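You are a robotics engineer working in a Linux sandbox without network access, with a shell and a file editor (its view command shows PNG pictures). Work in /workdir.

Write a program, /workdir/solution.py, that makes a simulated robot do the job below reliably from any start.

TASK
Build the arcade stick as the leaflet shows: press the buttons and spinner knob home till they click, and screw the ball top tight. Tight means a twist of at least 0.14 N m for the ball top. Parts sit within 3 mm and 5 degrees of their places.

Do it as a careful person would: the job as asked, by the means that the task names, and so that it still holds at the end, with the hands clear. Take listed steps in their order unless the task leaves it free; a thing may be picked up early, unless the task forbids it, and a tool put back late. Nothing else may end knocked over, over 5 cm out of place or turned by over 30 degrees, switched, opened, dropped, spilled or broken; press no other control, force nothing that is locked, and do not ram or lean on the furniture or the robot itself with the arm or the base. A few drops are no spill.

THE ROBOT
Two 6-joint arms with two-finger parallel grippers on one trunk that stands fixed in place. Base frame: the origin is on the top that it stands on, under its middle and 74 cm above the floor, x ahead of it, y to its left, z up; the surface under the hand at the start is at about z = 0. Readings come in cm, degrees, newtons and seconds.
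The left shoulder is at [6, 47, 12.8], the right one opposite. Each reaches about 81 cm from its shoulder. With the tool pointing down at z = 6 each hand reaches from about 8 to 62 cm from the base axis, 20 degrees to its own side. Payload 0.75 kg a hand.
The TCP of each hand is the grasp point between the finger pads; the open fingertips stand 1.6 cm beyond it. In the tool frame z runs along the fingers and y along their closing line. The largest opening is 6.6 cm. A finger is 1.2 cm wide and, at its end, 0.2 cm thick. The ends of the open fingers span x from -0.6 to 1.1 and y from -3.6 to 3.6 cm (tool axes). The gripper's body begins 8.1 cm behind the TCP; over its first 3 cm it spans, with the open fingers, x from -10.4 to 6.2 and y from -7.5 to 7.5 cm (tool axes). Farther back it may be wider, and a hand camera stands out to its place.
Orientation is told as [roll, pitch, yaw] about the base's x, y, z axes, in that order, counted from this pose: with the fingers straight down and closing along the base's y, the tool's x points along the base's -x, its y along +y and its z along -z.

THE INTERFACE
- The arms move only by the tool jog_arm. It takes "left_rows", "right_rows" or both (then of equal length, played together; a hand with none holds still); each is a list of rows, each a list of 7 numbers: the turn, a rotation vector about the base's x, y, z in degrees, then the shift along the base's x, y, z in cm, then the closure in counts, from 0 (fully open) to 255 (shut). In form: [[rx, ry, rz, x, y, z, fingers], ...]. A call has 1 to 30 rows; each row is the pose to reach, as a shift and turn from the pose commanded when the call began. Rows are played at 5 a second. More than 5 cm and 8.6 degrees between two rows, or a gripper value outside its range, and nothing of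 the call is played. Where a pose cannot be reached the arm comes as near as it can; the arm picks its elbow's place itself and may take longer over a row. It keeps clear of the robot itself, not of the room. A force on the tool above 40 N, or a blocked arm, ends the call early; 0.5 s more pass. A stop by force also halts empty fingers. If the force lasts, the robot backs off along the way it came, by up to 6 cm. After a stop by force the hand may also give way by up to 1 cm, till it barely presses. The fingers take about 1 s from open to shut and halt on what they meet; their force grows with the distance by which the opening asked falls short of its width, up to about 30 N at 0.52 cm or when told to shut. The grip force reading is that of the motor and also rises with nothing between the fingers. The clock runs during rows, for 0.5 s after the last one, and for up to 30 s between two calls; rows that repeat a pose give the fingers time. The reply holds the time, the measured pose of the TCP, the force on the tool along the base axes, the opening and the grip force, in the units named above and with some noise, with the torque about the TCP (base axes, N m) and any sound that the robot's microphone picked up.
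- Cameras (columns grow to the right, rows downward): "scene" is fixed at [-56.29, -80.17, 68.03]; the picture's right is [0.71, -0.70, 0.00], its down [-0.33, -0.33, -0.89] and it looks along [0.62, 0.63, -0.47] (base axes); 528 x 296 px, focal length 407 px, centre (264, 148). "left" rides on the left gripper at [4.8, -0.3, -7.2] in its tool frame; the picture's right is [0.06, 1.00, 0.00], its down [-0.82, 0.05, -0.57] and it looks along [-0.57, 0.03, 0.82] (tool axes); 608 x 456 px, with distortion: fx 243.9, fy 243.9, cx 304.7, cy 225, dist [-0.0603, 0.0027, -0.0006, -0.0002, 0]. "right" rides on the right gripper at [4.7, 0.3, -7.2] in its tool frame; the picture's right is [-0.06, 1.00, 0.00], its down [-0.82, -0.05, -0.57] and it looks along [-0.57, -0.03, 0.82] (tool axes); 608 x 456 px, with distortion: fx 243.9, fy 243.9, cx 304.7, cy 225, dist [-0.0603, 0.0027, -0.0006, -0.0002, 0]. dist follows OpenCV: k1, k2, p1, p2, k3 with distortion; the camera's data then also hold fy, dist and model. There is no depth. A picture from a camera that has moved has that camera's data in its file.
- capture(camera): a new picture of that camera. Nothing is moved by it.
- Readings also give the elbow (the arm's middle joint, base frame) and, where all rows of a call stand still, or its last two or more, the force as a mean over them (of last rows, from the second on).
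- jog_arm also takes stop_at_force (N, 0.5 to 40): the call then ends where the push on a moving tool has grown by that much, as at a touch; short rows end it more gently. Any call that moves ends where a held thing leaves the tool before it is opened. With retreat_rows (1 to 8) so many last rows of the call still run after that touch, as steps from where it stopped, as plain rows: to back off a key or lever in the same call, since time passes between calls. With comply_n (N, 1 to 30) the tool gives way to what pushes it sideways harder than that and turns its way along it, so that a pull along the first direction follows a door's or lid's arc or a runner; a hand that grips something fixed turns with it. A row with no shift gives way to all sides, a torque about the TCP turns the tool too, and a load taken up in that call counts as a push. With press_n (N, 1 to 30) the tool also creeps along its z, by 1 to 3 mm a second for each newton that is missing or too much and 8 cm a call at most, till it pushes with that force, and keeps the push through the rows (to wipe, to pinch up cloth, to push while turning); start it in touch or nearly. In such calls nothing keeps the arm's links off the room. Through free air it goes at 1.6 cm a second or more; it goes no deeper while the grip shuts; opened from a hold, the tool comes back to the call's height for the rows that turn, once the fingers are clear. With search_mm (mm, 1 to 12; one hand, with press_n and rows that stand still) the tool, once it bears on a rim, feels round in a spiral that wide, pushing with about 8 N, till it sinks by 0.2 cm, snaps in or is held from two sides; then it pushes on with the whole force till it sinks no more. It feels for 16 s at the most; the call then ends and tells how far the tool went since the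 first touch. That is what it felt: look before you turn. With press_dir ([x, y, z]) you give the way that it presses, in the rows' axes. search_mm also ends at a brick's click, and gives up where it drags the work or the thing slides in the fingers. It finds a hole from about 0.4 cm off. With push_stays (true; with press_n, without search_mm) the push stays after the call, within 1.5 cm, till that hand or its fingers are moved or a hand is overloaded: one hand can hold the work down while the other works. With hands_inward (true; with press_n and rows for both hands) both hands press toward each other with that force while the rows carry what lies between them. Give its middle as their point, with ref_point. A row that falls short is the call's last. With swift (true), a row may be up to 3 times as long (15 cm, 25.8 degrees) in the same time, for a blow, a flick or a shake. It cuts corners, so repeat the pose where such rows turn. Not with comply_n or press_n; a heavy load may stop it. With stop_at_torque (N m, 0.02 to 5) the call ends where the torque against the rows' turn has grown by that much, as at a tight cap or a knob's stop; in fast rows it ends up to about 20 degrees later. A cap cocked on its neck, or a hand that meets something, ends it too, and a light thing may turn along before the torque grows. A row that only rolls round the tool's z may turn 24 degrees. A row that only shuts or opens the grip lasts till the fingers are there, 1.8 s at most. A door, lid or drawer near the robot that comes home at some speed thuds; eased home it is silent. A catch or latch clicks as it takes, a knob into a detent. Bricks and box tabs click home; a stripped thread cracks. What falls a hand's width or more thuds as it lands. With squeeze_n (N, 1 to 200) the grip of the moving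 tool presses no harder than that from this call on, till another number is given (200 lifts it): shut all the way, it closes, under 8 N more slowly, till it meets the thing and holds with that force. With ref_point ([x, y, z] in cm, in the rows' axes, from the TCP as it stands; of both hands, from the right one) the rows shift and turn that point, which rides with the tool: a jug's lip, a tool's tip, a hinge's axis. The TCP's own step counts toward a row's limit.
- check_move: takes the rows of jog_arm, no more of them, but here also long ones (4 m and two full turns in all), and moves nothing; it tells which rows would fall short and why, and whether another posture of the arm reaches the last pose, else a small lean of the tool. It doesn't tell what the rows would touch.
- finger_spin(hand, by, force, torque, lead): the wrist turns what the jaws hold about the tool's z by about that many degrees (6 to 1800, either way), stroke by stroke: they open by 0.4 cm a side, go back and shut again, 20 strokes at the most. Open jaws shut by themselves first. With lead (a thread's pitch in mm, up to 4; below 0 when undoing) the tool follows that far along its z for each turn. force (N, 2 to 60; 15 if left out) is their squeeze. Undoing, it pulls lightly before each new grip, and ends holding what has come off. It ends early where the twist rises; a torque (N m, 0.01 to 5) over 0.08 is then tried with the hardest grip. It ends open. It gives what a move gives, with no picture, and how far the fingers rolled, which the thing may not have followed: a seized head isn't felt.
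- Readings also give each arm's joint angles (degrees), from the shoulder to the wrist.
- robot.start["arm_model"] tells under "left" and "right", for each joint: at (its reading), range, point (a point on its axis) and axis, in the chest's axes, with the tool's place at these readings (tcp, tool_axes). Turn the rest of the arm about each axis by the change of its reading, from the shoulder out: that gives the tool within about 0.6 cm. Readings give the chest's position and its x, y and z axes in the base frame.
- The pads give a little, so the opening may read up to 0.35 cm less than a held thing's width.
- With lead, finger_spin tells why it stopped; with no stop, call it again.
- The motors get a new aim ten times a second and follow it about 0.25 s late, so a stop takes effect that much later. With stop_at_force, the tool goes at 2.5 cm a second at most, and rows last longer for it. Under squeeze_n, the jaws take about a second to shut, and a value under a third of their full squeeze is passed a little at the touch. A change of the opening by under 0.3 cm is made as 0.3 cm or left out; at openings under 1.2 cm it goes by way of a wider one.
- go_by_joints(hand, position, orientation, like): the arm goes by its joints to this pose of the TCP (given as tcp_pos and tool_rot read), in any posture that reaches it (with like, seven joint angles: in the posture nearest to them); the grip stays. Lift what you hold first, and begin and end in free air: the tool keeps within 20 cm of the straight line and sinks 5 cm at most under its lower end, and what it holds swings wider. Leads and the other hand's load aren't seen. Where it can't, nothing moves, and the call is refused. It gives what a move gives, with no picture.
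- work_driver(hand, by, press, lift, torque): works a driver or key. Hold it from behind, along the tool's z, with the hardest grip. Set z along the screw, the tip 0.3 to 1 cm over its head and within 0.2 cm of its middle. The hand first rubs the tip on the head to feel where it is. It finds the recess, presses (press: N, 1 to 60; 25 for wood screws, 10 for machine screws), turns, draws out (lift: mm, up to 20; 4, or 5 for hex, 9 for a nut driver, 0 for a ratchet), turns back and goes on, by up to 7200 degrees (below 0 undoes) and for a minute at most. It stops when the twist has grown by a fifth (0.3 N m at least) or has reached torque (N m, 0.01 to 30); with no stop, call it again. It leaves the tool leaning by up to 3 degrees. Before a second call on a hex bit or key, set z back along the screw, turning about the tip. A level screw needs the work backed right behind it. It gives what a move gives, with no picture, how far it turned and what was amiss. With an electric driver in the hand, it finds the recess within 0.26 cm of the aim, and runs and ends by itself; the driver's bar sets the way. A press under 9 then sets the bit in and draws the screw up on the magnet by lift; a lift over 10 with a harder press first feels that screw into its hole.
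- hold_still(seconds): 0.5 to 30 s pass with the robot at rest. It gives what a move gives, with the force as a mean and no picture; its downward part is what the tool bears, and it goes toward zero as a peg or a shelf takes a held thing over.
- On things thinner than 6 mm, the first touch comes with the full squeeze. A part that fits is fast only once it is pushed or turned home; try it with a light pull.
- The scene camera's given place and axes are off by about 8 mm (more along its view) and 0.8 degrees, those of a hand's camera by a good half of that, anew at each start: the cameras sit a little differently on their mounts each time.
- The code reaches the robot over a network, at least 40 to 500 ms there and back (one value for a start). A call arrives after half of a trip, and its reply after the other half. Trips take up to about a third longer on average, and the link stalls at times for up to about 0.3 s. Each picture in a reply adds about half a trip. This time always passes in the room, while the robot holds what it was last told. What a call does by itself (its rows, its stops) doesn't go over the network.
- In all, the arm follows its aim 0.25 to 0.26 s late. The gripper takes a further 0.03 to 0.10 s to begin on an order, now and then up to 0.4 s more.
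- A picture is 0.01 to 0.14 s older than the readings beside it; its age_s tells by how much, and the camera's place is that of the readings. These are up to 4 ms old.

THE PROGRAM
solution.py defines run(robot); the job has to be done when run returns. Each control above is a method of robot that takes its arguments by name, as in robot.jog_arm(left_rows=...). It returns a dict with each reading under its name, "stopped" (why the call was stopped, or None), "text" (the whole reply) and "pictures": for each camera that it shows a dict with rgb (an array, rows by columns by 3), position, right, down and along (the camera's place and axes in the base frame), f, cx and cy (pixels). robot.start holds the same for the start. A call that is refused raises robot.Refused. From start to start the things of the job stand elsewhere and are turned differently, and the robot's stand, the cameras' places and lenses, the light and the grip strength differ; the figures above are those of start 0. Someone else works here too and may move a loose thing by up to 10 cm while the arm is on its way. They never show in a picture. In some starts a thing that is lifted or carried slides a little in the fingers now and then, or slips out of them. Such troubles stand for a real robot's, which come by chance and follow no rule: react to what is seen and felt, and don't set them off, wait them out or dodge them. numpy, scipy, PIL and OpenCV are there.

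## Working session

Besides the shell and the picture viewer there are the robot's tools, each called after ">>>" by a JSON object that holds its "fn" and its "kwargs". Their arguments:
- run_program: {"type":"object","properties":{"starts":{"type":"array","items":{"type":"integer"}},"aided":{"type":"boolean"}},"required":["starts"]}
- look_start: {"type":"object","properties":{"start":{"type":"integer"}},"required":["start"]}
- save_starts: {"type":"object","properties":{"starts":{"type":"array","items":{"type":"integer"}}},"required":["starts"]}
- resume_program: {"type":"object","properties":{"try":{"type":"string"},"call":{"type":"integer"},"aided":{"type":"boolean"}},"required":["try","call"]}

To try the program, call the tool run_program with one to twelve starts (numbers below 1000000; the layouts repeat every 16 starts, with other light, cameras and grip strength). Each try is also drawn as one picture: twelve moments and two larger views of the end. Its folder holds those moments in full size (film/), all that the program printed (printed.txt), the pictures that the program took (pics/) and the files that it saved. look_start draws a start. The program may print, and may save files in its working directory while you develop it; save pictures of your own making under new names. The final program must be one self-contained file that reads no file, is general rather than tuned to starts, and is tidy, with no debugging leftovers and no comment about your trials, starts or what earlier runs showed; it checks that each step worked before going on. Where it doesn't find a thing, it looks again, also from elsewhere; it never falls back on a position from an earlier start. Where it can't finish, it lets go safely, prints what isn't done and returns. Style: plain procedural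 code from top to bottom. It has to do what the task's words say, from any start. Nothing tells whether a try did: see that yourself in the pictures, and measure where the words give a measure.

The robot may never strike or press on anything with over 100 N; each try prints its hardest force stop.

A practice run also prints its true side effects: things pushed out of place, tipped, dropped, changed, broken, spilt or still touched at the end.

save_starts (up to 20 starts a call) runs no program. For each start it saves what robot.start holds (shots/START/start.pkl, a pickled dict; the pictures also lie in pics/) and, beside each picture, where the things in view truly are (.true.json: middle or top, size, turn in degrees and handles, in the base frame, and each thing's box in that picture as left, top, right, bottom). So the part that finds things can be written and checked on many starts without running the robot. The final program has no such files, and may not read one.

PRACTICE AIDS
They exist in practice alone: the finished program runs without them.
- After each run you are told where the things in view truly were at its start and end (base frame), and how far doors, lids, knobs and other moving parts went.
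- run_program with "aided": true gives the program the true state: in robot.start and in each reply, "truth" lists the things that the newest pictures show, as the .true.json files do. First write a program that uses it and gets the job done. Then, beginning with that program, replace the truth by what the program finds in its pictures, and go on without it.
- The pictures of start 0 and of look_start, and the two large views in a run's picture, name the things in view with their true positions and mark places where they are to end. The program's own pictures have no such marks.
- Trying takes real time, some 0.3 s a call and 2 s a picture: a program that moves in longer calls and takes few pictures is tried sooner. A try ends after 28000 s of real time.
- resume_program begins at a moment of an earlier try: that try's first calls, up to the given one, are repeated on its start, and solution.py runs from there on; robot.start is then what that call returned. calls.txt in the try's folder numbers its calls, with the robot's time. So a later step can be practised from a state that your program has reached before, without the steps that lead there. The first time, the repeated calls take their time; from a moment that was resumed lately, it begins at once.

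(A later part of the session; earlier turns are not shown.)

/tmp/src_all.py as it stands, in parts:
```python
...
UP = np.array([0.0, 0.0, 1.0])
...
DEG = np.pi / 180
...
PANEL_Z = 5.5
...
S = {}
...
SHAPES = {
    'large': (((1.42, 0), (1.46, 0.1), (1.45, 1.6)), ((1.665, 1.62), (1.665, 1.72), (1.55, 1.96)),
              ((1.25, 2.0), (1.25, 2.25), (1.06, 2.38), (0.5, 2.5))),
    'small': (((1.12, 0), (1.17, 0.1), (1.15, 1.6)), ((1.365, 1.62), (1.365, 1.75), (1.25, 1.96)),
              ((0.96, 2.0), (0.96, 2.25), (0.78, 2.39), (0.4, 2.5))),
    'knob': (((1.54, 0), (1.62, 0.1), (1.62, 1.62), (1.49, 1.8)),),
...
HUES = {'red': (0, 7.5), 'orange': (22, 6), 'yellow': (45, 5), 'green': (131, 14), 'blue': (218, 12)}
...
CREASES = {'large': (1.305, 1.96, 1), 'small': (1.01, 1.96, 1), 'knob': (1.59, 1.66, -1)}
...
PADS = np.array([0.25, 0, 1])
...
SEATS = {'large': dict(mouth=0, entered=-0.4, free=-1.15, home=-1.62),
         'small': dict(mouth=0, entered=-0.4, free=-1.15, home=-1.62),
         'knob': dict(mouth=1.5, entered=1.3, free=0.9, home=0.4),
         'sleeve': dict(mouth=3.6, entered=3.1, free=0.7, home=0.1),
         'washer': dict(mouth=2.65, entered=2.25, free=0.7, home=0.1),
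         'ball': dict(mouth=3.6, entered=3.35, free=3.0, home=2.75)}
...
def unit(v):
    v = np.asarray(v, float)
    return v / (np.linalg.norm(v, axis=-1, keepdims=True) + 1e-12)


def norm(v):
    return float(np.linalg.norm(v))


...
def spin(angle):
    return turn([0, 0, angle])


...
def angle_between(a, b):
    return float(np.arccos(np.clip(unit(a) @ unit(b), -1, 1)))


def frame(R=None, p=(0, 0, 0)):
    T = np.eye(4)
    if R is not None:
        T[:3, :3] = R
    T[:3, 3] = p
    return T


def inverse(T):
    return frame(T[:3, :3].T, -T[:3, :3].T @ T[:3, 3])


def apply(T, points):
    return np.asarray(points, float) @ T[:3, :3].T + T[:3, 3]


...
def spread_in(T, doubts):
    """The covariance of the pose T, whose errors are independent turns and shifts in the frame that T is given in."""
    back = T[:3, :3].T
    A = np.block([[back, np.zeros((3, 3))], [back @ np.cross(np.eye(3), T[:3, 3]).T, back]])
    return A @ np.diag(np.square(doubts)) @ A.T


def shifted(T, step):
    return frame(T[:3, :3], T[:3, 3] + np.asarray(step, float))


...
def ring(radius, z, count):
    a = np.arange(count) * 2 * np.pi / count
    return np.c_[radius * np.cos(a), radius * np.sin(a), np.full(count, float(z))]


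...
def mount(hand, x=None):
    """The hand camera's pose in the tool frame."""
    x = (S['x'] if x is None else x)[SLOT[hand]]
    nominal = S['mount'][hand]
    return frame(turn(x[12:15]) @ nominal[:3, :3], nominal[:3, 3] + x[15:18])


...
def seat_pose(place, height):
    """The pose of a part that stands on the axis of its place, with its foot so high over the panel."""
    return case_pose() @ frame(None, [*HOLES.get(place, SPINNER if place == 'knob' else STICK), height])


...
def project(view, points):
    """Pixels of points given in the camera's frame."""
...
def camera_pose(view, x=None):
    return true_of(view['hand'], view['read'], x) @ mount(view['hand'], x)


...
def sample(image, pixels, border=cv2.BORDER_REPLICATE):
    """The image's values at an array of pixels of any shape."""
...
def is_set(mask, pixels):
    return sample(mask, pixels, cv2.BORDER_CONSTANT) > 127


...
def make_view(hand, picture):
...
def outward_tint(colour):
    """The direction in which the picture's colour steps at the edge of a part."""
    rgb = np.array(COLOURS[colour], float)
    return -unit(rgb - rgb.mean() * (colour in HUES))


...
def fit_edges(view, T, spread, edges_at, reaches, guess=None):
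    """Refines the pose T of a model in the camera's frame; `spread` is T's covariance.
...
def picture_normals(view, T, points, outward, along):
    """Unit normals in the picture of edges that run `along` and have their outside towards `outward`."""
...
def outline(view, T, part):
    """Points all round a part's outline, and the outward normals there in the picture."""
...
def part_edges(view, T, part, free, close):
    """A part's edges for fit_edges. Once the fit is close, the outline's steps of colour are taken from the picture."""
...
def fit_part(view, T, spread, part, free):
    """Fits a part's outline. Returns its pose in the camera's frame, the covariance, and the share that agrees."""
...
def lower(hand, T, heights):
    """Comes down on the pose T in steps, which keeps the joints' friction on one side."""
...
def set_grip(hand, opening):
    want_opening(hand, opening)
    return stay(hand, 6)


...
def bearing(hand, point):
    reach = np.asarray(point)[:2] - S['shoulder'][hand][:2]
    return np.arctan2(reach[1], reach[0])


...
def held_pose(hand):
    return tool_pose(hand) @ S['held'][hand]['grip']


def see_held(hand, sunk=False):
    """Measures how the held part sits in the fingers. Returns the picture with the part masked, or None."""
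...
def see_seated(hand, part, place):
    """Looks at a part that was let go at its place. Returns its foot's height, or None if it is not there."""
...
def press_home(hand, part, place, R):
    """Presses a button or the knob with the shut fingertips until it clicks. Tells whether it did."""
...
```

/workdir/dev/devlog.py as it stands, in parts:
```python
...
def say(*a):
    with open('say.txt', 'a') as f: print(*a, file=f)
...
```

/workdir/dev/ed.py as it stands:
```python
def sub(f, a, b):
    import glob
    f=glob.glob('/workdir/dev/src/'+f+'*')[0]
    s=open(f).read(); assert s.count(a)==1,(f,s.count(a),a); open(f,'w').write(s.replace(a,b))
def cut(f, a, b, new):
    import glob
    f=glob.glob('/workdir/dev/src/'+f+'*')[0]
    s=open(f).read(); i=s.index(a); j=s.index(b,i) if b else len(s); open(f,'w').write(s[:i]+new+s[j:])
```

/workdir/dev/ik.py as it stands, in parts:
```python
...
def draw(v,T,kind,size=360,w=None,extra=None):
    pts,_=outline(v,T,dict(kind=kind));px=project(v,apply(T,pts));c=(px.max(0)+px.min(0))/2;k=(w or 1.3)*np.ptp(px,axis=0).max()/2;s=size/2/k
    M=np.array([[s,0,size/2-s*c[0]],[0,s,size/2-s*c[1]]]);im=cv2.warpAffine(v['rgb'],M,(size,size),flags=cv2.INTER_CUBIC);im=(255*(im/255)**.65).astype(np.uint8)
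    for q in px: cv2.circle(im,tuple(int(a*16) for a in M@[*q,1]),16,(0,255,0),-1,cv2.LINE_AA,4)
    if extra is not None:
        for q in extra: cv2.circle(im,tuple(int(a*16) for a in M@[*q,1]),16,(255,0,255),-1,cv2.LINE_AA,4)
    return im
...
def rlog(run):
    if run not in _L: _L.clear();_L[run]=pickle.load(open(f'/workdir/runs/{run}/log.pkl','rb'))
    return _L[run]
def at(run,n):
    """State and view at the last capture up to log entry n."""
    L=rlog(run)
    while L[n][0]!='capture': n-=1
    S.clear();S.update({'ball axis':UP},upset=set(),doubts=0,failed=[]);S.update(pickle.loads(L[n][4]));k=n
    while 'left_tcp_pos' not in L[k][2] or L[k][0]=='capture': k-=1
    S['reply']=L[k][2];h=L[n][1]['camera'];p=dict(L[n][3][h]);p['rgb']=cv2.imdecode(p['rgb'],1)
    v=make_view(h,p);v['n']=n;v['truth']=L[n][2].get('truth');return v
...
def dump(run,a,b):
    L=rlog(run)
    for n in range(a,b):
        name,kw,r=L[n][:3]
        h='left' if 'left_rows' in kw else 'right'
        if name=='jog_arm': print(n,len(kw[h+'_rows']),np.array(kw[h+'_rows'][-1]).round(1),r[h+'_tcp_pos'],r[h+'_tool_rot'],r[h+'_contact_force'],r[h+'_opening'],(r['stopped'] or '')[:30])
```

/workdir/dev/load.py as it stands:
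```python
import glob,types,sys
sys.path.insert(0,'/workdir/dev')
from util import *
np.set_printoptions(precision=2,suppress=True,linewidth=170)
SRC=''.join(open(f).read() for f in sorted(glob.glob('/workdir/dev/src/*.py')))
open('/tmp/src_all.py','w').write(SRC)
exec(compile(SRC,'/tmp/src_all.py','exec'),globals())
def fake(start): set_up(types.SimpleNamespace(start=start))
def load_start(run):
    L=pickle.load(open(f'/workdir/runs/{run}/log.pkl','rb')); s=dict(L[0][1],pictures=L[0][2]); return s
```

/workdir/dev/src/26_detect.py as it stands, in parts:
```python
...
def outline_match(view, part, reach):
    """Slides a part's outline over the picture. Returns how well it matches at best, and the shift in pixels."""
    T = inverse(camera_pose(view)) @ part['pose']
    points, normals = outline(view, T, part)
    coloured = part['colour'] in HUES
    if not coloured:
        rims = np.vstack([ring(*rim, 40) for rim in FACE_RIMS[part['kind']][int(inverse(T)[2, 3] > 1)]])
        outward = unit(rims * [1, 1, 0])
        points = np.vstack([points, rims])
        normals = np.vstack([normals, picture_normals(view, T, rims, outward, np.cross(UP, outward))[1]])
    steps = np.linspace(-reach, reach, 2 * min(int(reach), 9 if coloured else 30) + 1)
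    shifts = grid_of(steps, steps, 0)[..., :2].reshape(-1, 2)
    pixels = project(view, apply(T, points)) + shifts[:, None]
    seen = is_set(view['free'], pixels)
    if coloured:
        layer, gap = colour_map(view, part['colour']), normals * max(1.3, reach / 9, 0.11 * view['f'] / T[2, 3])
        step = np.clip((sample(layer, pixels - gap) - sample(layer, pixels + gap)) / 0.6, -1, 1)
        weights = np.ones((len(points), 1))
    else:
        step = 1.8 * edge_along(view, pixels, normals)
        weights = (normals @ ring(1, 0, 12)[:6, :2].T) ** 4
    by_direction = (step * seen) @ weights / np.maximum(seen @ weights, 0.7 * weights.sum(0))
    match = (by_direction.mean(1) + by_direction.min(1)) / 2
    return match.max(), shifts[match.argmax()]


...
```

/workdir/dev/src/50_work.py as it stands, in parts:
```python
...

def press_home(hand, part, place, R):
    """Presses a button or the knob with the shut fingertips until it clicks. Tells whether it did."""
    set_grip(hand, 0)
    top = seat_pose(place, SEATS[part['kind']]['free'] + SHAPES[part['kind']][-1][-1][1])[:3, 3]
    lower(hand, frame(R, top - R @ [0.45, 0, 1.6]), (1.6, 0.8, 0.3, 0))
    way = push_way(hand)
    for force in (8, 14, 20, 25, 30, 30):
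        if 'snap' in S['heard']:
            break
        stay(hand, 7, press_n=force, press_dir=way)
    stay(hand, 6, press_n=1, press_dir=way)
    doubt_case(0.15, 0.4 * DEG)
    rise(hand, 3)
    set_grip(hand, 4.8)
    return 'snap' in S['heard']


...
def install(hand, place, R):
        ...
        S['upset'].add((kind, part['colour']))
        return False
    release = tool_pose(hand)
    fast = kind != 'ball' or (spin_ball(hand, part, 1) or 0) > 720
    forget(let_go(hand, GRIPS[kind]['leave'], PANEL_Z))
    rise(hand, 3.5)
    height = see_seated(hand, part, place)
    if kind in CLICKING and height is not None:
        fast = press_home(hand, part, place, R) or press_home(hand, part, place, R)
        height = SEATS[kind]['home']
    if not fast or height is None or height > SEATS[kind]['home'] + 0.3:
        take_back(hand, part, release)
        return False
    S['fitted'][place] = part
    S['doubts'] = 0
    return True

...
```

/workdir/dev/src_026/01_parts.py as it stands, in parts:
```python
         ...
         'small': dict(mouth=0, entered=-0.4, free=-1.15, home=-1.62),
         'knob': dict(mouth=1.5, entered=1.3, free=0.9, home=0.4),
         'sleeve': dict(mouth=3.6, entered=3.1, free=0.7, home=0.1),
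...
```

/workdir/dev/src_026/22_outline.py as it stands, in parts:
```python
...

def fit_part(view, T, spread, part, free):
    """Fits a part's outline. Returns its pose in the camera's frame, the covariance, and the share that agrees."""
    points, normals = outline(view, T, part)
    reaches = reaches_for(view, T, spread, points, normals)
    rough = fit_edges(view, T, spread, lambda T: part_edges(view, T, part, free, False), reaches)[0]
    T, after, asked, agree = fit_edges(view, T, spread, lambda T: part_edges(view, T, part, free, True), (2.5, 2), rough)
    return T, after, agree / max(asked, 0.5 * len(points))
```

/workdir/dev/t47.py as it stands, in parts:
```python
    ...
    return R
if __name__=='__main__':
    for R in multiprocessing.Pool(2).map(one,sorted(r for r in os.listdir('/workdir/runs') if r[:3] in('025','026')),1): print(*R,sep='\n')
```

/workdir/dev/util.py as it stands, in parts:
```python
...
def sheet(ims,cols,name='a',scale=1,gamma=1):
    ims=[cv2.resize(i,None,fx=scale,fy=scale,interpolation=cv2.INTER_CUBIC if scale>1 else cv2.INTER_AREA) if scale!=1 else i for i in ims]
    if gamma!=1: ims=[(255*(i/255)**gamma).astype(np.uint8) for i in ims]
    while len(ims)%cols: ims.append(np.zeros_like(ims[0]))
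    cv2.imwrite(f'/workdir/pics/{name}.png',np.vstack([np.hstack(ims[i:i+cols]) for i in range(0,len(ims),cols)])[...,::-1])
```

```bash
cd /workdir/dev; export OMP_NUM_THREADS=1; cat > t48.py <<'E'
from ik import *
ims=[]
for a in sys.argv[1:]:
    run,n=a.split(':');v=at(run,int(n));h=v['hand'];p=S['held'][h];sunk=held_pose(h)[2,3]<7.1
    whole=np.full_like(v['free'],255);tc=inverse(mount(h));shape,guess=p,p['guess']
    if sunk: shape,guess=dict(p,sunk=PANEL_Z-held_pose(h)[2,3]),p['grip']
    for doubts in ((0.02,0.03,0.02,0.15,0.1,0.1),(0.05,0.25,0.05,0.3,0.15,0.4)):
        T,_,share=fit_part(v,tc@guess,spread_in(shifted(guess,-PADS),doubts),shape,whole)
        pts=part_edges(v,T,shape,whole,True)[0]
        if len(ims)%2==0: px0=project(v,apply(T,pts));c=px0.mean(0);s=300/130
        M=np.array([[s,0,150-s*c[0]],[0,s,150-s*c[1]]]);im=cv2.warpAffine(v['rgb'],M,(300,300),flags=cv2.INTER_CUBIC);im=(255*(im/255)**.5).astype(np.uint8)
        for q in project(v,apply(T,pts)): cv2.circle(im,tuple(int(a*16) for a in M@[*q,1]),16,(0,255,0),-1,cv2.LINE_AA,4)
        cv2.putText(im,'%s %.2f'%(a[9:],share),(3,16),0,.55,(255,255,0));ims.append(im)
        print(a,share,apply(mount(h)@T,UP),[t['centre'] for t in v['truth'] if 'spinn' in t['name']],apply(camera_pose(v)@T,.9*UP))
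sheet(ims,4)
E
python t48.py 026_start62:653 026_start62:706 025_start41:510 026_start54:543 026_start58:539 026_start52:588; ./sy 026_start62 645 740 170 | grep -v press_n
```

```text
026_start62:653 0.6198347107438017 [0.22 0.1  1.27] [[41.1, 27.8, 11.1]] [42.27 26.92 11.12]
026_start62:653 0.7815126050420168 [0.02 0.06 1.82] [[41.1, 27.8, 11.1]] [42.35 26.87 10.54]
026_start62:706 0.5867768595041323 [0.2  0.04 1.34] [[17.5, 10.5, 5.8]] [18.36  9.81  5.99]
026_start62:706 0.9652173913043478 [-0.08  0.07  2.27] [[17.5, 10.5, 5.8]] [18.38  9.79  5.02]
025_start41:510 0.6722689075630253 [ 0.27 -0.06  1.31] [[32.0, 27.8, 4.8]] [32.06 27.77  4.61]
025_start41:510 1.0 [ 0.14 -0.01  1.8 ] [[32.0, 27.8, 4.8]] [32.   27.85  4.11]
026_start54:543 0.6198347107438017 [0.28 0.01 1.24] [[33.8, 6.7, 8.9]] [33.03  6.67  8.86]
026_start54:543 0.7192982456140351 [-0.04  0.01  1.8 ] [[33.8, 6.7, 8.9]] [33.37  6.61  8.31]
026_start58:539 0.7024793388429752 [0.21 0.01 0.99] [[21.3, -10.2, 10.7]] [ 20.86 -10.36  10.59]
026_start58:539 0.7851239669421488 [-0.12  0.03  1.38] [[21.3, -10.2, 10.7]] [ 20.95 -10.75  10.29]
026_start52:588 0.6101694915254238 [0.21 0.02 1.08] [[16.5, 1.9, 5.1]] [16.7   1.78  4.95]
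026_start52:588 0.7410714285714286 [-0.12 -0.01  1.39] [[16.5, 1.9, 5.1]] [16.73  1.45  4.65]
651 pick_up OK 3.08 grey knob [21.1 42.5 0.9] L0 up1.00 m0.85 s15 v1.0 (spinn, [19.2, 43.1, 3.9], 1)
653 see_held ok [0.62 0.62] [0.24 0.1 1.17] lean 0.1 (spinn, [41.1, 27.8, 11.1], 0)
656 see_held ok [0.69 0.72] [ 0.3 -0. 1.2] lean 5.6 (spinn, [40.7, 27.8, 8.9], 0)
662 see_held ok [0.8 0.8] [ 0.29 -0. 1.21] lean 0.7 (spinn, [40.9, 27.7, 7.3], 4)
662 enter OK [0.87 0.11 0.73]
666 see_seated OK [0.17 0.03 0.56] (spinn, [40.9, 27.7, 6.9], 0)
681 press_home FAIL
696 press_home FAIL
706 see_held ok [0.57 0.87] [-0.05 0.07 2.18] lean 3.3 (spinn, [17.5, 10.5, 5.8], 5)
714 choose (knob, grey, knob) grey knob [17.9 10. 0.9] L0 up1.00 m0.85 s6 v1.0
714 plan_carry (left, tilt, 0, 0, side, 0.0, roll, 2, 49, None) 0.2
724 pick_up OK 3.04 grey knob [17.9 10. 0.8] L0 up1.00 m0.75 s17 v1.0 (spinn, [16.8, 11.1, 4.4], 2)
726 see_held ok [0.69 0.69] [0.23 0.01 1.06] lean 1.6 (spinn, [40.8, 27.1, 12.0], 2)
729 see_held ok [0.7 0.7] [0.22 0.01 1.06] lean 0.4 (spinn, [40.8, 28.0, 8.9], 1)
734 see_held ok [0.76 0.76] [0.23 0.01 0.96] lean 2.0 (spinn, [40.8, 27.8, 7.0], 1)
734 enter OK [0.64 0.07 2. ]
738 see_seated OK [0.14 0.04 0.83] (spinn, [40.8, 27.8, 6.9], 0)
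```

View /workdir/pics/a.png

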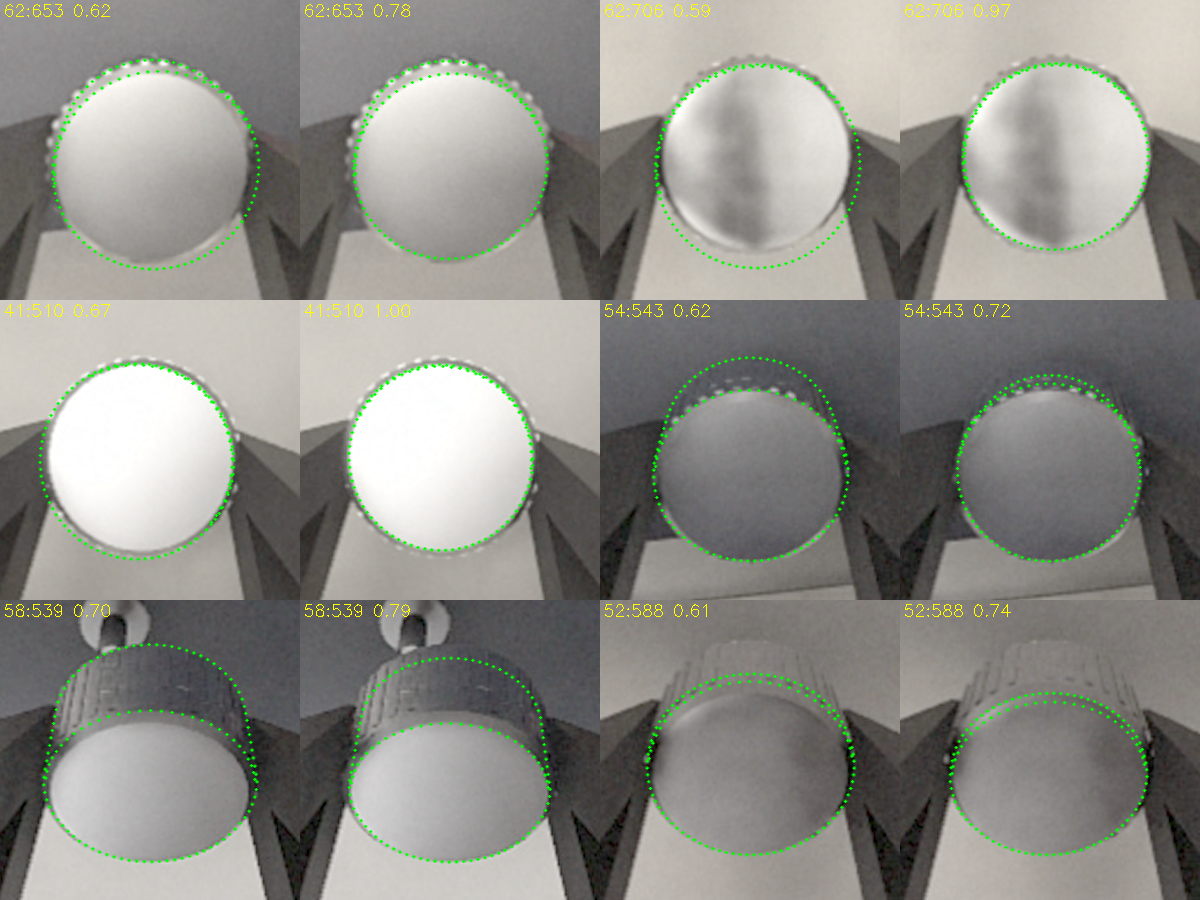

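```bash
cd /workdir/dev; export OMP_NUM_THREADS=1; python - <<'E'
from ik import *
L=rlog('026_start62')
for n in list(range(666,700))+list(range(738,752)):
    name,kw,r=L[n][:3]
    if name=='jog_arm': print(n,kw.get('press_n'),r['left_tcp_pos'],r['left_tool_rot'],r['left_contact_force'],r['left_opening'],[l for l in r['text'].split('\n') if 'heard' in l])
E
```

```text
667 None [41.64, 28.59, 13.09] [4.6, 21.8, -9.7] [0.8, -0.6, -1.8] 0.0 []
668 None [42.14, 28.43, 11.94] [3.7, 14.7, -9.4] [4.2, -1.6, -0.3] 0.0 []
669 None [41.92, 28.48, 11.01] [3.7, 14.5, -9.3] [3.7, -1.3, 0.5] 0.0 []
670 None [41.96, 28.32, 10.81] [3.7, 14.0, -9.6] [1.1, -1.1, 0.2] 0.0 []
671 None [41.95, 28.37, 10.39] [3.7, 14.3, -10.4] [1.1, -0.4, 1.0] 0.0 []
672 8 [42.02, 28.35, 9.62] [3.6, 13.9, -10.4] [-0.7, 0.1, 9.5] 0.0 []
673 14 [42.02, 28.35, 9.62] [3.5, 13.9, -10.6] [0.1, 0.2, 16.4] 0.0 []
674 20 [42.01, 28.35, 9.62] [3.4, 13.6, -10.6] [-2.8, 2.8, 20.4] 0.0 []
675 25 [42.0, 28.35, 9.62] [3.4, 13.4, -10.6] [-4.7, 2.0, 25.7] 0.0 []
676 30 [42.0, 28.35, 9.61] [3.3, 13.3, -10.7] [-7.0, 3.6, 32.4] 0.0 []
677 30 [42.0, 28.34, 9.61] [3.2, 13.2, -10.7] [-6.3, 2.7, 31.7] 0.0 []
678 1 [41.75, 28.47, 9.73] [3.7, 14.8, -10.6] [-2.9, 1.2, -0.3] 0.0 []
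679 None [41.67, 28.51, 12.08] [4.2, 16.2, -10.5] [1.1, 0.4, -2.0] 0.0 []
680 None [41.81, 28.42, 13.23] [4.2, 16.2, -10.5] [0.3, -0.2, -2.7] 0.0 []
681 None [41.86, 28.41, 13.4] [4.1, 16.0, -10.5] [2.5, -0.8, -1.6] 4.84 []
682 None [41.89, 28.42, 13.48] [4.1, 15.9, -10.5] [1.9, -2.9, -1.0] 0.0 []
683 None [42.01, 28.26, 12.15] [3.6, 14.4, -10.0] [3.9, -1.9, 0.1] 0.0 []
684 None [41.94, 28.37, 11.16] [3.5, 14.0, -9.8] [1.8, -1.3, 0.9] 0.0 []
685 None [41.88, 28.4, 10.6] [3.6, 14.4, -9.9] [-0.7, -0.5, 1.3] 0.0 []
686 None [42.02, 28.32, 10.06] [3.6, 14.4, -9.8] [0.8, -0.2, 1.4] 0.0 []
687 8 [42.08, 28.33, 9.64] [3.5, 14.0, -9.8] [0.5, 0.2, 8.0] 0.0 []
688 14 [42.08, 28.33, 9.64] [3.4, 13.9, -9.9] [-1.2, 0.3, 15.8] 0.0 []
689 20 [42.07, 28.33, 9.64] [3.3, 13.5, -10.0] [-3.9, 1.4, 20.6] 0.0 []
690 25 [42.06, 28.33, 9.63] [3.2, 13.4, -10.0] [-4.1, 2.0, 26.8] 0.0 []
691 30 [42.05, 28.31, 9.62] [3.1, 13.2, -10.1] [-6.0, 1.9, 30.4] 0.0 []
692 30 [42.05, 28.3, 9.61] [3.0, 13.1, -10.1] [-5.9, 2.4, 31.3] 0.0 []
693 1 [41.84, 28.42, 9.72] [3.6, 14.7, -9.9] [-2.4, 1.2, 0.6] 0.0 []
694 None [41.77, 28.46, 12.07] [4.1, 16.2, -9.8] [-0.1, -0.3, -2.2] 0.0 []
695 None [41.86, 28.42, 13.22] [4.2, 16.2, -9.7] [0.4, 0.1, -2.4] 0.0 []
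696 None [41.9, 28.38, 13.41] [4.1, 16.0, -9.8] [1.6, -1.1, -0.6] 4.81 []
697 None [41.89, 28.34, 13.42] [3.8, 18.3, -9.8] [-3.7, 2.2, -0.2] 3.91 []
698 None [42.17, 28.2, 11.35] [4.0, 18.8, -9.7] [0.9, -0.5, 1.3] 3.91 []
699 None [41.9, 28.35, 9.84] [4.0, 19.8, -9.8] [-0.2, -0.3, 0.8] 3.91 []
739 None [40.96, 28.74, 12.29] [6.0, 1.1, 19.5] [0.2, 0.1, -2.0] 0.0 []
740 None [41.72, 28.5, 12.22] [4.2, -0.2, 19.3] [1.7, 0.1, 0.0] 0.0 []
741 None [41.57, 28.61, 11.26] [3.8, -0.4, 19.1] [-0.1, 0.0, 1.8] 0.0 []
742 None [41.53, 28.72, 10.23] [4.6, 0.5, 19.2] [0.1, 0.1, 1.2] 0.0 []
743 None [41.61, 28.68, 9.95] [4.6, 0.5, 19.2] [0.5, -0.5, 1.5] 0.0 []
744 8 [41.48, 28.78, 9.47] [4.2, 0.3, 19.2] [-1.4, 0.8, 5.0] 0.0 []
745 14 [41.49, 28.78, 9.45] [3.8, -0.1, 19.2] [-2.7, 1.4, 14.8] 0.0 []
746 20 [41.46, 28.79, 9.35] [3.6, -0.3, 19.2] [-2.3, 2.0, 22.3] 0.0 ['heard: snap']
747 1 [41.32, 28.87, 9.38] [4.8, 0.7, 19.3] [-3.6, 1.2, 1.4] 0.0 []
748 None [41.27, 28.89, 11.72] [6.0, 1.9, 19.3] [0.2, -0.7, -1.8] 0.0 []
749 None [41.31, 28.87, 12.86] [6.0, 2.0, 19.3] [0.6, 0.6, -1.5] 0.0 []
750 None [41.33, 28.88, 13.07] [6.0, 1.9, 19.4] [0.4, -0.3, -0.3] 4.84 []
751 None [37.87, 59.27, 8.52] [1.0, 4.0, 18.9] [2.4, 1.9, -0.5] 3.04 []
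```

```bash
cd /workdir/runs; for d in 025* 026*; do echo -n "$d: "; grep 'snap' $d/say.txt | sed "s/.*press_n': \([0-9]*\).*/\1/; s/.*jog_arm {}.*/-/" | tr '\n' ' '; grep -c 'press_home FAIL' $d/say.txt; done
```

```text
025_start32: 20 20 20 20 20 20 20 20 20 20 20 20 25 0
025_start34: 20 20 20 25 20 20 20 20 20 20 20 20 20 0
025_start35: 20 20 20 20 20 20 20 20 20 20 20 25 20 0
025_start37: 20 20 20 20 20 20 20 20 14 20 20 14 25 0
025_start38: 20 20 25 20 20 20 14 8 20 20 20 20 20 0
025_start39: 14 14 20 8 20 20 20 20 20 20 20 25 20 0
025_start40: 20 14 20 20 20 20 20 20 20 20 20 20 20 0
025_start41: 20 20 25 20 20 25 14 25 20 20 20 20 20 0
025_start43: 20 14 20 14 20 20 20 20 20 20 20 20 20 0
025_start44: 20 20 20 20 20 20 20 20 20 14 20 20 0
025_start45: 20 20 20 20 20 20 20 20 20 20 20 20 20 0
025_start47: 20 20 20 20 20 20 20 20 20 20 20 20 20 0
026_start44: 20 20 20 20 20 25 20 20 20 20 20 20 20 0
026_start48: 20 20 20 25 20 20 20 20 20 20 20 20 20 0
026_start49: 20 20 20 20 20 20 20 20 14 20 20 25 20 0
026_start52: 20 20 20 20 20 20 20 20 25 20 20 20 25 0
026_start54: 20 20 20 20 20 14 20 20 20 20 20 20 0
026_start58: 20 20 20 20 20 20 20 20 20 20 20 20 25 0
026_start62: 20 20 20 20 20 20 20 20 25 20 20 20 20 2
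026_start63: 20 20 20 20 20 20 20 20 20 20 20 20 25 0
```

```bash
cd /workdir/dev; export OMP_NUM_THREADS=1; python - <<'E'
from ed import *
cut('50','def press_home','    way = push_way',"""def press_home(hand, part, place, R, inward):
    \"\"\"Presses a button or the knob with the shut fingertips until it clicks. Tells whether it did.

    The fingertips' lowest corner is set down a little inward of the middle, towards the shoulder.
    \"\"\"
    set_grip(hand, 0)
    top = seat_pose(place, SEATS[part['kind']]['free'] + SHAPES[part['kind']][-1][-1][1])[:3, 3]
    top -= spin(bearing(hand, top)) @ [inward, 0, 0]
    corner = [0.4 - np.clip(2 * R[2, 0], -0.25, 0.25), 0, 1.6]
    lower(hand, frame(R, top - R @ corner), (1.6, 0.8, 0.3, 0))
""")
sub('50',"press_home(hand, part, place, R) or press_home(hand, part, place, R)","any(press_home(hand, part, place, R, inward) for inward in (0.12, 0.4, -0.15))")
E
cat > t49.py <<'E'
from ik import *
import os
out=[]
for run in sorted(r for r in os.listdir('/workdir/runs') if r[:3] in('020','022','025','026')):
    lines=open(f'/workdir/runs/{run}/say.txt').read().split('\n')
    for k,l in enumerate(lines):
        w=l.split()
        if len(w)>3 and w[2]=='see_held':
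            n=int(w[0]);L=rlog(run)
            if L[n][0]!='capture': continue
            st=pickle.loads(L[n][4]);h=L[n][1]['camera'];p=st['held'][h]
            t=[t for t in L[n][2].get('truth') or [] if 'spinn' in t['name']]
            if not p or p['kind']!='knob' or not t: continue
            j=n
            while 'left_tcp_pos' not in L[j][2] or L[j][0]=='capture': j-=1
            out.append((run,n,L[n][4],L[n][3][h],h,L[j][2],t[0],'press_n' in L[j][1]))
pickle.dump(out,open('knob.pkl','wb'));print(len(out))
E
python t49.py
cat > t50.py <<'E'
from ik import *
G=see_held.__globals__
def held():
    for run,n,st,p,h,reply,t,sunk in pickle.load(open('knob.pkl','rb')):
        S.clear();S.update({'ball axis':UP},upset=set(),doubts=0,failed=[]);S.update(pickle.loads(st));S['reply']=reply
        v=make_view(h,dict(p,rgb=cv2.imdecode(p['rgb'],1)));v['n']=n;v['run']=run
        yield v,h,t,sunk
def go(verbose=True):
    ims=[];E=[]
    for v,h,t,sunk in held():
        p=S['held'][h];g=p['guess'].copy();G['look']=lambda h:v;r=see_held(h,sunk)
        lean=angle_between(held_pose(h)[:3,2],UP)/DEG;d=apply(p['grip'],1.1*UP)-apply(g,1.1*UP);E.append((abs(lean-t['tilt']),norm(d),*S['shares']))
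        if not r or E[-1][0]>3.5 or norm(d)>.3:
            if verbose: print(len(ims),v['run'],v['n'],sunk,t['tilt'],round(lean,1),d,np.array(S['shares']),r is not None)
            im=draw(v,inverse(mount(h))@p['grip'],'knob',220,1.25);cv2.putText(im,'%d: %d/%d%s'%(len(ims),t['tilt'],lean,' s'*sunk),(3,16),0,.55,(255,255,0));ims.append(im)
    print(len(ims),np.percentile(E,[0,10,50,90,100],axis=0).T.tolist().__repr__()[:0],np.percentile(E,[0,10,50,90,100],axis=0).T)
    if ims: sheet(ims[:24],6)
if __name__=='__main__': go()
E
python t50.py
```

```text
103
0 022_start1 599 True 13 2.3 [-0.17  0.05  0.1 ] [0.54 0.54] True
1 025_start41 510 False 1 6.9 [-0.05 -0.    0.61] [0.67 0.93] True
2 025_start41 550 False 30 25.5 [ 0.06 -0.    0.08] [0.45 0.45] True
3 026_start62 653 False 0 1.2 [-0.09  0.06  0.62] [0.62 0.68] True
4 026_start62 656 False 0 5.8 [ 0.17 -0.    0.1 ] [0.7  0.72] True
5 026_start62 706 False 5 3.2 [-0.35  0.07  0.97] [0.6  0.87] True
6  [[ 0.01  0.13  0.6   1.73 10.66]
 [ 0.01  0.04  0.08  0.19  1.03]
 [ 0.37  0.56  0.72  0.81  0.87]
 [ 0.45  0.65  0.74  0.82  0.93]]
```

```bash
cd /workdir/dev; export OMP_NUM_THREADS=1; cat > t51.py <<'E'
from t50 import *
def variant(r0,z0,keep_upper,crease,either_sign):
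  def part_edges(view, T, part, free, close):
    points, normals = outline(view, T, part)
    if not keep_upper: 
        k=points[:,2]<1.55;points,normals=points[k],normals[k]
    rim=ring(r0,z0,64);outward=unit(rim*[1,1,0]);n0=len(points)
    normals = np.vstack([normals, picture_normals(view, T, rim, outward, np.cross(UP, outward))[1]]);points=np.vstack([points,rim])
    pixels = project(view, apply(T, points))
    tints = np.tile(outward_tint(part['colour']), (len(points), 1))
    if close:
        tints = unit(sample(view['image'], pixels + 2 * normals) - sample(view['image'], pixels - 2 * normals))
    either = np.full(len(points), not close)
    if not either_sign and not close: either[n0:]=False
    eye = inverse(T)[:3, 3]
    if crease:
        radius, z, sign = CREASES[part['kind']]
        rim = apply(frame(spin(np.arctan2(eye[1], eye[0]))), ring(radius, z, 70)[np.arange(-15, 16)])
        outward = unit(rim * [1, 1, 0])
        normals = np.vstack([normals, picture_normals(view, T, rim, outward, np.cross(UP, outward))[1]])
        points, tints = np.vstack([points, rim]), np.vstack([tints, np.tile(sign * unit([1, 1, 1]), (len(rim), 1))])
        either = np.r_[either, np.zeros(len(rim), bool)]
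    ok = is_set(free, project(view, apply(T, points)))
    return points[ok], normals[ok], tints[ok], either[ok]
  return part_edges
for a in eval(sys.argv[1]):
    print(a);G['part_edges']=variant(*a);go()
E
python t51.py "[(1.49,1.8,1,1,1),(1.49,1.8,0,1,1),(1.49,1.8,1,0,1)]" > /tmp/o1 & python t51.py "[(1.47,1.8,1,1,1),(1.51,1.8,1,1,1),(1.49,1.8,0,0,1)]"; wait; cat /tmp/o1
```

```text
(1.47, 1.8, 1, 1, 1)
0 025_start41 510 False 1 8.8 [0.05 0.01 0.35] [0.62 0.64] True
1 025_start41 550 False 30 2.2 [ 0.07  0.01 -0.18] [0.37 0.37] False
2 026_start49 578 False 4 4.3 [0.1 0.  0.3] [0.73 0.73] True
3 026_start54 549 True 13 13.1 [ 0.21  0.02 -0.33] [0.53 0.59] True
4 026_start62 653 False 0 4.7 [0.16 0.   0.11] [0.64 0.65] True
5 026_start62 656 False 0 4.6 [ 0.16 -0.    0.04] [0.55 0.64] True
6 026_start62 662 True 4 0.5 [0.   0.01 0.01] [0.77 0.77] True
7 026_start62 706 False 5 3.7 [-0.35  0.07  0.98] [0.53 0.67] True
8  [[ 0.    0.14  0.42  1.17 27.84]
 [ 0.01  0.03  0.09  0.18  1.04]
 [ 0.36  0.54  0.78  0.85  0.9 ]
 [ 0.37  0.67  0.79  0.85  0.9 ]]
(1.51, 1.8, 1, 1, 1)
0 025_start41 510 False 1 1.6 [-0.01 -0.04  0.34] [0.64 0.64] True
1 025_start41 550 False 30 2.2 [ 0.07  0.01 -0.18] [0.36 0.36] False
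2 026_start49 578 False 4 3.5 [0.09 0.02 0.33] [0.59 0.59] True
3 026_start54 549 True 13 0.5 [ 0.03  0.   -0.15] [0.59 0.59] True
4 026_start62 653 False 0 6.6 [ 0.13 -0.    0.22] [0.52 0.54] True
5 026_start62 706 False 5 2.2 [-0.32  0.07  0.94] [0.51 0.58] True
6  [[ 0.02  0.2   0.64  1.66 27.84]
 [ 0.01  0.04  0.1   0.18  1.  ]
 [ 0.36  0.54  0.76  0.85  0.88]
 [ 0.36  0.64  0.77  0.85  0.88]]
(1.49, 1.8, 0, 0, 1)
0 022_start1 611 True 6 2.3 [-0.05  0.01  0.14] [0.84 0.84] True
1 025_start37 613 False 1 4.7 [ 0.01 -0.01  0.02] [0.78 0.78] True
2 025_start39 518 False 0 3.6 [-0.02 -0.01 -0.07] [0.85 0.85] True
3 025_start41 550 False 30 25.8 [ 0.06 -0.01  0.09] [0.5 0.5] True
4 025_start47 665 False 1 5.3 [-0.09 -0.01  0.11] [0.59 0.7 ] True
5 026_start49 578 False 4 3.5 [0.06 0.01 0.39] [0.79 0.86] True
6 026_start54 543 False 0 17.8 [-0.09 -0.01  0.17] [0.65 0.72] True
7 026_start54 549 True 13 0.5 [ 0.   -0.1  -0.12] [0.56 0.56] True
8 026_start62 706 False 5 10.0 [-0.13  0.01  0.4 ] [0.73 0.88] True
9 026_start63 630 False 1 4.5 [ 0.04 -0.03 -0.02] [0.78 0.78] True
10  [[ 0.    0.09  0.6   3.17 17.77]
 [ 0.01  0.04  0.1   0.17  0.42]
 [ 0.4   0.59  0.82  0.92  1.  ]
 [ 0.5   0.71  0.84  0.92  1.  ]]
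(1.49, 1.8, 1, 1, 1)
0 025_start41 510 False 1 1.4 [ 0.   -0.04  0.32] [0.6 0.6] True
1 025_start41 550 False 30 2.2 [ 0.07  0.01 -0.18] [0.38 0.38] False
2 026_start49 578 False 4 3.6 [0.09 0.01 0.32] [0.67 0.67] True
3 026_start54 549 True 13 4.8 [-0.    0.   -0.15] [0.52 0.62] True
4 026_start62 662 True 4 0.5 [-0.02  0.    0.04] [0.69 0.69] True
5 026_start62 706 False 5 7.0 [-0.1   0.01  0.43] [0.53 0.61] True
6  [[ 0.    0.13  0.56  1.37 27.84]
 [ 0.01  0.04  0.1   0.17  0.44]
 [ 0.38  0.57  0.78  0.85  0.9 ]
 [ 0.38  0.68  0.79  0.85  0.9 ]]
(1.49, 1.8, 0, 1, 1)
0 022_start1 611 True 6 2.3 [-0.05  0.02  0.14] [0.71 0.71] True
1 025_start41 550 False 30 39.0 [ 0.2  -0.   -0.05] [0.46 0.47] True
2 026_start49 578 False 4 3.8 [0.07 0.01 0.35] [0.66 0.67] True
3 026_start54 549 True 13 13.6 [ 0.2   0.03 -0.32] [0.5  0.69] True
4  [[0.   0.08 0.53 1.11 9.03]
 [0.01 0.04 0.1  0.17 0.38]
 [0.42 0.58 0.8  0.87 0.89]
 [0.47 0.68 0.8  0.87 0.89]]
(1.49, 1.8, 1, 0, 1)
0 025_start38 542 True 0 5.3 [-0.04 -0.03  0.08] [0.69 0.69] True
1 025_start39 518 False 0 3.6 [-0.02 -0.01 -0.06] [0.81 0.81] True
2 025_start41 550 False 30 2.2 [ 0.07  0.01 -0.18] [0.4 0.4] False
3 025_start43 698 True 1 21.7 [-0.48  0.01  0.11] [0.59 0.6 ] True
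4 026_start48 571 False 2 5.5 [ 0.07 -0.01  0.08] [0.74 0.74] True
5 026_start49 578 False 4 3.6 [0.09 0.01 0.32] [0.77 0.77] True
6 026_start54 549 True 13 5.7 [-0.04  0.01 -0.11] [0.56 0.59] True
7 026_start62 706 False 5 1.9 [-0.03 -0.    0.35] [0.88 0.88] True
8  [[ 0.01  0.08  0.58  2.8  27.84]
 [ 0.01  0.05  0.1   0.18  0.49]
 [ 0.4   0.63  0.8   0.89  0.95]
 [ 0.4   0.68  0.81  0.89  0.95]]
```

```bash
cd /workdir/dev; export OMP_NUM_THREADS=1; python - <<'E'
from ed import *
cut('22','def part_edges','def fit_part','''def ring_normals(view, T, points):
    """Outward normals in the picture at points of rings round a part's axis."""
    outward = unit(points * [1, 1, 0])
    return picture_normals(view, T, points, outward, np.cross(UP, outward))[1]


def part_edges(view, T, part, free, close):
    """A part's edges for fit_edges. Once the fit is close, the outline's steps of colour are taken from the picture.

    From close above, its crease counts too, and the knob's shiny top face stands in for its knurled upper outline.
    """
    points, normals = outline(view, T, part)
    eye = inverse(T)[:3, 3]
    detailed = part['kind'] in CREASES and norm(eye) < view['f'] / 18 and unit(eye - 2 * UP)[2] > 0.3
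    if detailed and part['kind'] == 'knob':
        face, low = ring(*SHAPES['knob'][0][-1], 64), points[:, 2] < 1.55
        points, normals = np.vstack([points[low], face]), np.vstack([normals[low], ring_normals(view, T, face)])
    pixels = project(view, apply(T, points))
    tints = np.tile(outward_tint(part['colour']), (len(points), 1))
    if close:
        tints = unit(sample(view['image'], pixels + 2 * normals) - sample(view['image'], pixels - 2 * normals))
    either = np.full(len(points), part['colour'] not in HUES and not close)
    if detailed:
        radius, z, sign = CREASES[part['kind']]
        rim = apply(frame(spin(np.arctan2(eye[1], eye[0]))), ring(radius, z, 70)[np.arange(-15, 16)])
        points, normals = np.vstack([points, rim]), np.vstack([normals, ring_normals(view, T, rim)])
        tints = np.vstack([tints, np.tile(sign * unit([1, 1, 1]), (len(rim), 1))])
        either = np.r_[either, np.zeros(len(rim), bool)]
    ok = is_set(free, project(view, apply(T, points)))
    return points[ok], normals[ok], tints[ok], either[ok]


''')
sub('26',"""        outward = unit(rims * [1, 1, 0])
        points = np.vstack([points, rims])
        normals = np.vstack([normals, picture_normals(view, T, rims, outward, np.cross(UP, outward))[1]])
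""","""        points, normals = np.vstack([points, rims]), np.vstack([normals, ring_normals(view, T, rims)])
""")
E
python t50.py; python t24.py knob | tail -4; grep -h 'enter ' /workdir/runs/02[56]*/say.txt | wc -l; python - <<'E'
import glob,re
for f in sorted(glob.glob('/workdir/runs/02[56]*/say.txt')):
    kind=None;out=[]
    for l in open(f):
        m=re.search(r"choose \('(\w+)'",l)
        if m: kind=m[1]
        if ' enter ' in l and kind=='knob': out.append(' '.join(l.split()[3:]))
    print(f[14:25],out)
E
```

```text
0 022_start1 611 True 6 2.3 [-0.05  0.02  0.14] [0.71 0.71] True
1 025_start41 550 False 30 39.0 [ 0.2  -0.   -0.05] [0.46 0.47] True
2 026_start49 578 False 4 3.8 [0.07 0.01 0.35] [0.66 0.67] True
3 026_start54 549 True 13 13.6 [ 0.2   0.03 -0.32] [0.5  0.69] True
4  [[0.   0.08 0.53 1.11 9.03]
 [0.01 0.04 0.1  0.17 0.38]
 [0.42 0.58 0.8  0.87 0.89]
 [0.47 0.68 0.8  0.87 0.89]]
44 good 0 bad 0 noseed {'knobg': [0.62, 0.66, 0.83]}
354
025_start32 ['OK [0.36 0.13 0.68]']
025_start34 ['OK [0.34 0.18 0.21]']
025_start35 ['OK [ 0.2 0.33 13.39]']
025_start37 ['OK [0.48 0.04 1.2 ]']
025_start38 ['OK [0.31 0.13 0.69]']
025_start39 ['OK [0.5 0.07 0.35]']
025_start40 ['OK [0.48 0.09 0.27]']
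025_start41 ['OK [ 1.09 0.19 21.13]', 'FAIL [ 1.11 1.27 18.46]', 'OK [0.8 0.1 0.92]']
025_start43 ['FAIL 0', 'OK [1.2 0.05 0.63]']
025_start44 []
025_start45 ['OK [0.32 0.05 0.29]']
025_start47 ['OK [1.1 0.05 1.53]']
026_start44 ['OK [0.58 0.06 1.15]']
026_start48 ['OK [0.55 0.09 0.52]']
026_start49 ['OK [0.48 0.11 1.12]', 'OK [0.55 0.11 2.06]']
026_start52 ['OK [0.82 0.13 6.69]']
026_start54 ['OK [ 1.16 0.12 13.66]']
026_start58 ['OK [ 0.97 0.25 11.46]']
026_start62 ['OK [0.87 0.11 0.73]', 'OK [0.64 0.07 2. ]']
026_start63 ['OK [0.47 0.09 0.48]']
```

```bash
cd /workdir/dev; export OMP_NUM_THREADS=1; sed -i "s/'knob': dict(mouth=1.5, entered=1.3,/'knob': dict(mouth=1.5, entered=1.05,/" src/01_parts.py; cat > t52.py <<'E'
from ik import *
import os
G=see_seated.__globals__;ims=[];R={}
for run in sorted(r for r in os.listdir('/workdir/runs') if r[:3] in('025','026')):
    step=None
    for l in open(f'/workdir/runs/{run}/say.txt'):
        w=l.split()
        if len(w)>3 and w[2]=='choose': step=eval(l[l.index('('):l.index(') ',l.index('(')) +1].replace('))','))'))
        if len(w)>3 and w[2]=='see_seated':
            R.setdefault(step[0],[]).append(float(l[l.index('['):l.index(']')].strip('[').split()[2]))
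            if w[3]=='FAIL': print('  ',run,l.strip())
            if step[0]!='knob': continue
            v=at(run,int(w[0]));G['look']=lambda h:v;r=see_seated(v['hand'],dict(kind='knob',colour='grey'),'knob')
            print(run,w[0],r is not None,np.array(S['seated']),' '.join(w[3:]))
for k,x in R.items(): print(k,np.percentile(x,[0,2,10,50]))
E
python t52.py
```

```text
025_start32 667 True [0.34 0.04 0.68] OK [0.15 0.01 0.89] ('spinn', [36.4, 12.4, 6.9], 0)
025_start34 634 True [0.29 0.04 0.67] OK [0.14 0.02 0.87] ('spinn', [39.4, 5.4, 6.9], 0)
025_start35 538 True [0.38 0.06 0.73] OK [0.18 0.04 0.88] ('spinn', [26.4, 17.4, 6.9], 0)
025_start37 625 True [0.27 0.05 0.66] OK [0.14 0.04 0.72] ('spinn', [41.5, 12.4, 6.9], 0)
025_start38 546 True [0.27 0.03 0.69] OK [0.1 0.03 0.91] ('spinn', [33.8, 6.7, 6.9], 0)
025_start39 527 True [0.18 0.03 0.84] OK [0.18 0.03 0.84] ('spinn', [34.1, 20.1, 6.9], 0)
025_start40 814 True [0.16 0.04 0.83] OK [0.16 0.04 0.83] ('spinn', [45.5, 18.7, 6.9], 0)
   025_start41 541 1079s see_seated FAIL [0.71 0.04 0.42] ('spinn', [39.8, -0.7, 6.9], 0)
025_start41 541 False [0.72 0.04 0.45] FAIL [0.71 0.04 0.42] ('spinn', [39.8, -0.7, 6.9], 0)
025_start41 596 True [0.07 0.05 0.81] OK [0.05 0.03 0.83] ('spinn', [39.8, -0.7, 6.9], 0)
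025_start43 714 True [0.18 0.03 0.9 ] OK [0.18 0.03 0.9 ] ('spinn', [36.2, 7.6, 6.9], 0)
025_start45 517 True [-0.16  0.04  0.74] OK [0.98 0.04 0.57] ('spinn', [16.2, 1.3, 6.9], 0)
025_start47 677 True [0.11 0.03 0.65] OK [0.11 0.03 0.67] ('spinn', [41.3, 17.4, 6.9], 0)
026_start44 649 True [0.21 0.03 0.94] OK [0.21 0.03 0.94] ('spinn', [40.5, 21.9, 6.9], 0)
026_start48 585 True [0.2  0.05 0.89] OK [0.2 0.05 0.89] ('spinn', [36.4, 12.4, 6.9], 0)
   026_start49 568 1058s see_seated FAIL [0.62 0.01 0.27] ('spinn', [41.4, 2.4, 6.9], 0)
026_start49 568 False [0.62 0.01 0.27] FAIL [0.62 0.01 0.27] ('spinn', [41.4, 2.4, 6.9], 0)
026_start49 611 True [0.14 0.02 0.75] OK [0.14 0.02 0.79] ('spinn', [41.4, 2.4, 6.9], 0)
026_start52 626 True [0.05 0.03 0.63] OK [0.05 0.02 0.62] ('spinn', [42.5, -3.1, 6.9], 0)
   026_start54 553 972s see_seated FAIL [0.52 0.   0.13] ('spinn', [31.6, 6.4, 7.2], 90)
026_start54 553 False [0.49 0.   0.18] FAIL [0.52 0. 0.13] ('spinn', [31.6, 6.4, 7.2], 90)
026_start58 552 True [0.09 0.03 0.8 ] OK [0.05 0.03 0.85] ('spinn', [20.5, -10.7, 6.9], 0)
026_start62 666 True [0.17 0.03 0.57] OK [0.17 0.03 0.56] ('spinn', [40.9, 27.7, 6.9], 0)
026_start62 738 True [0.14 0.04 0.81] OK [0.14 0.04 0.83] ('spinn', [40.8, 27.8, 6.9], 0)
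026_start63 642 True [0.15 0.04 0.87] OK [0.15 0.04 0.87] ('spinn', [41.4, 17.4, 6.9], 0)
large [0.52 0.71 0.85 1.  ]
small [0.83 0.92 0.98 1.  ]
knob [0.13 0.19 0.43 0.83]
sleeve [0.77 0.78 0.8  0.86]
washer [0.92 0.92 0.93 0.96]
ball [0.84 0.84 0.86 0.94]
```

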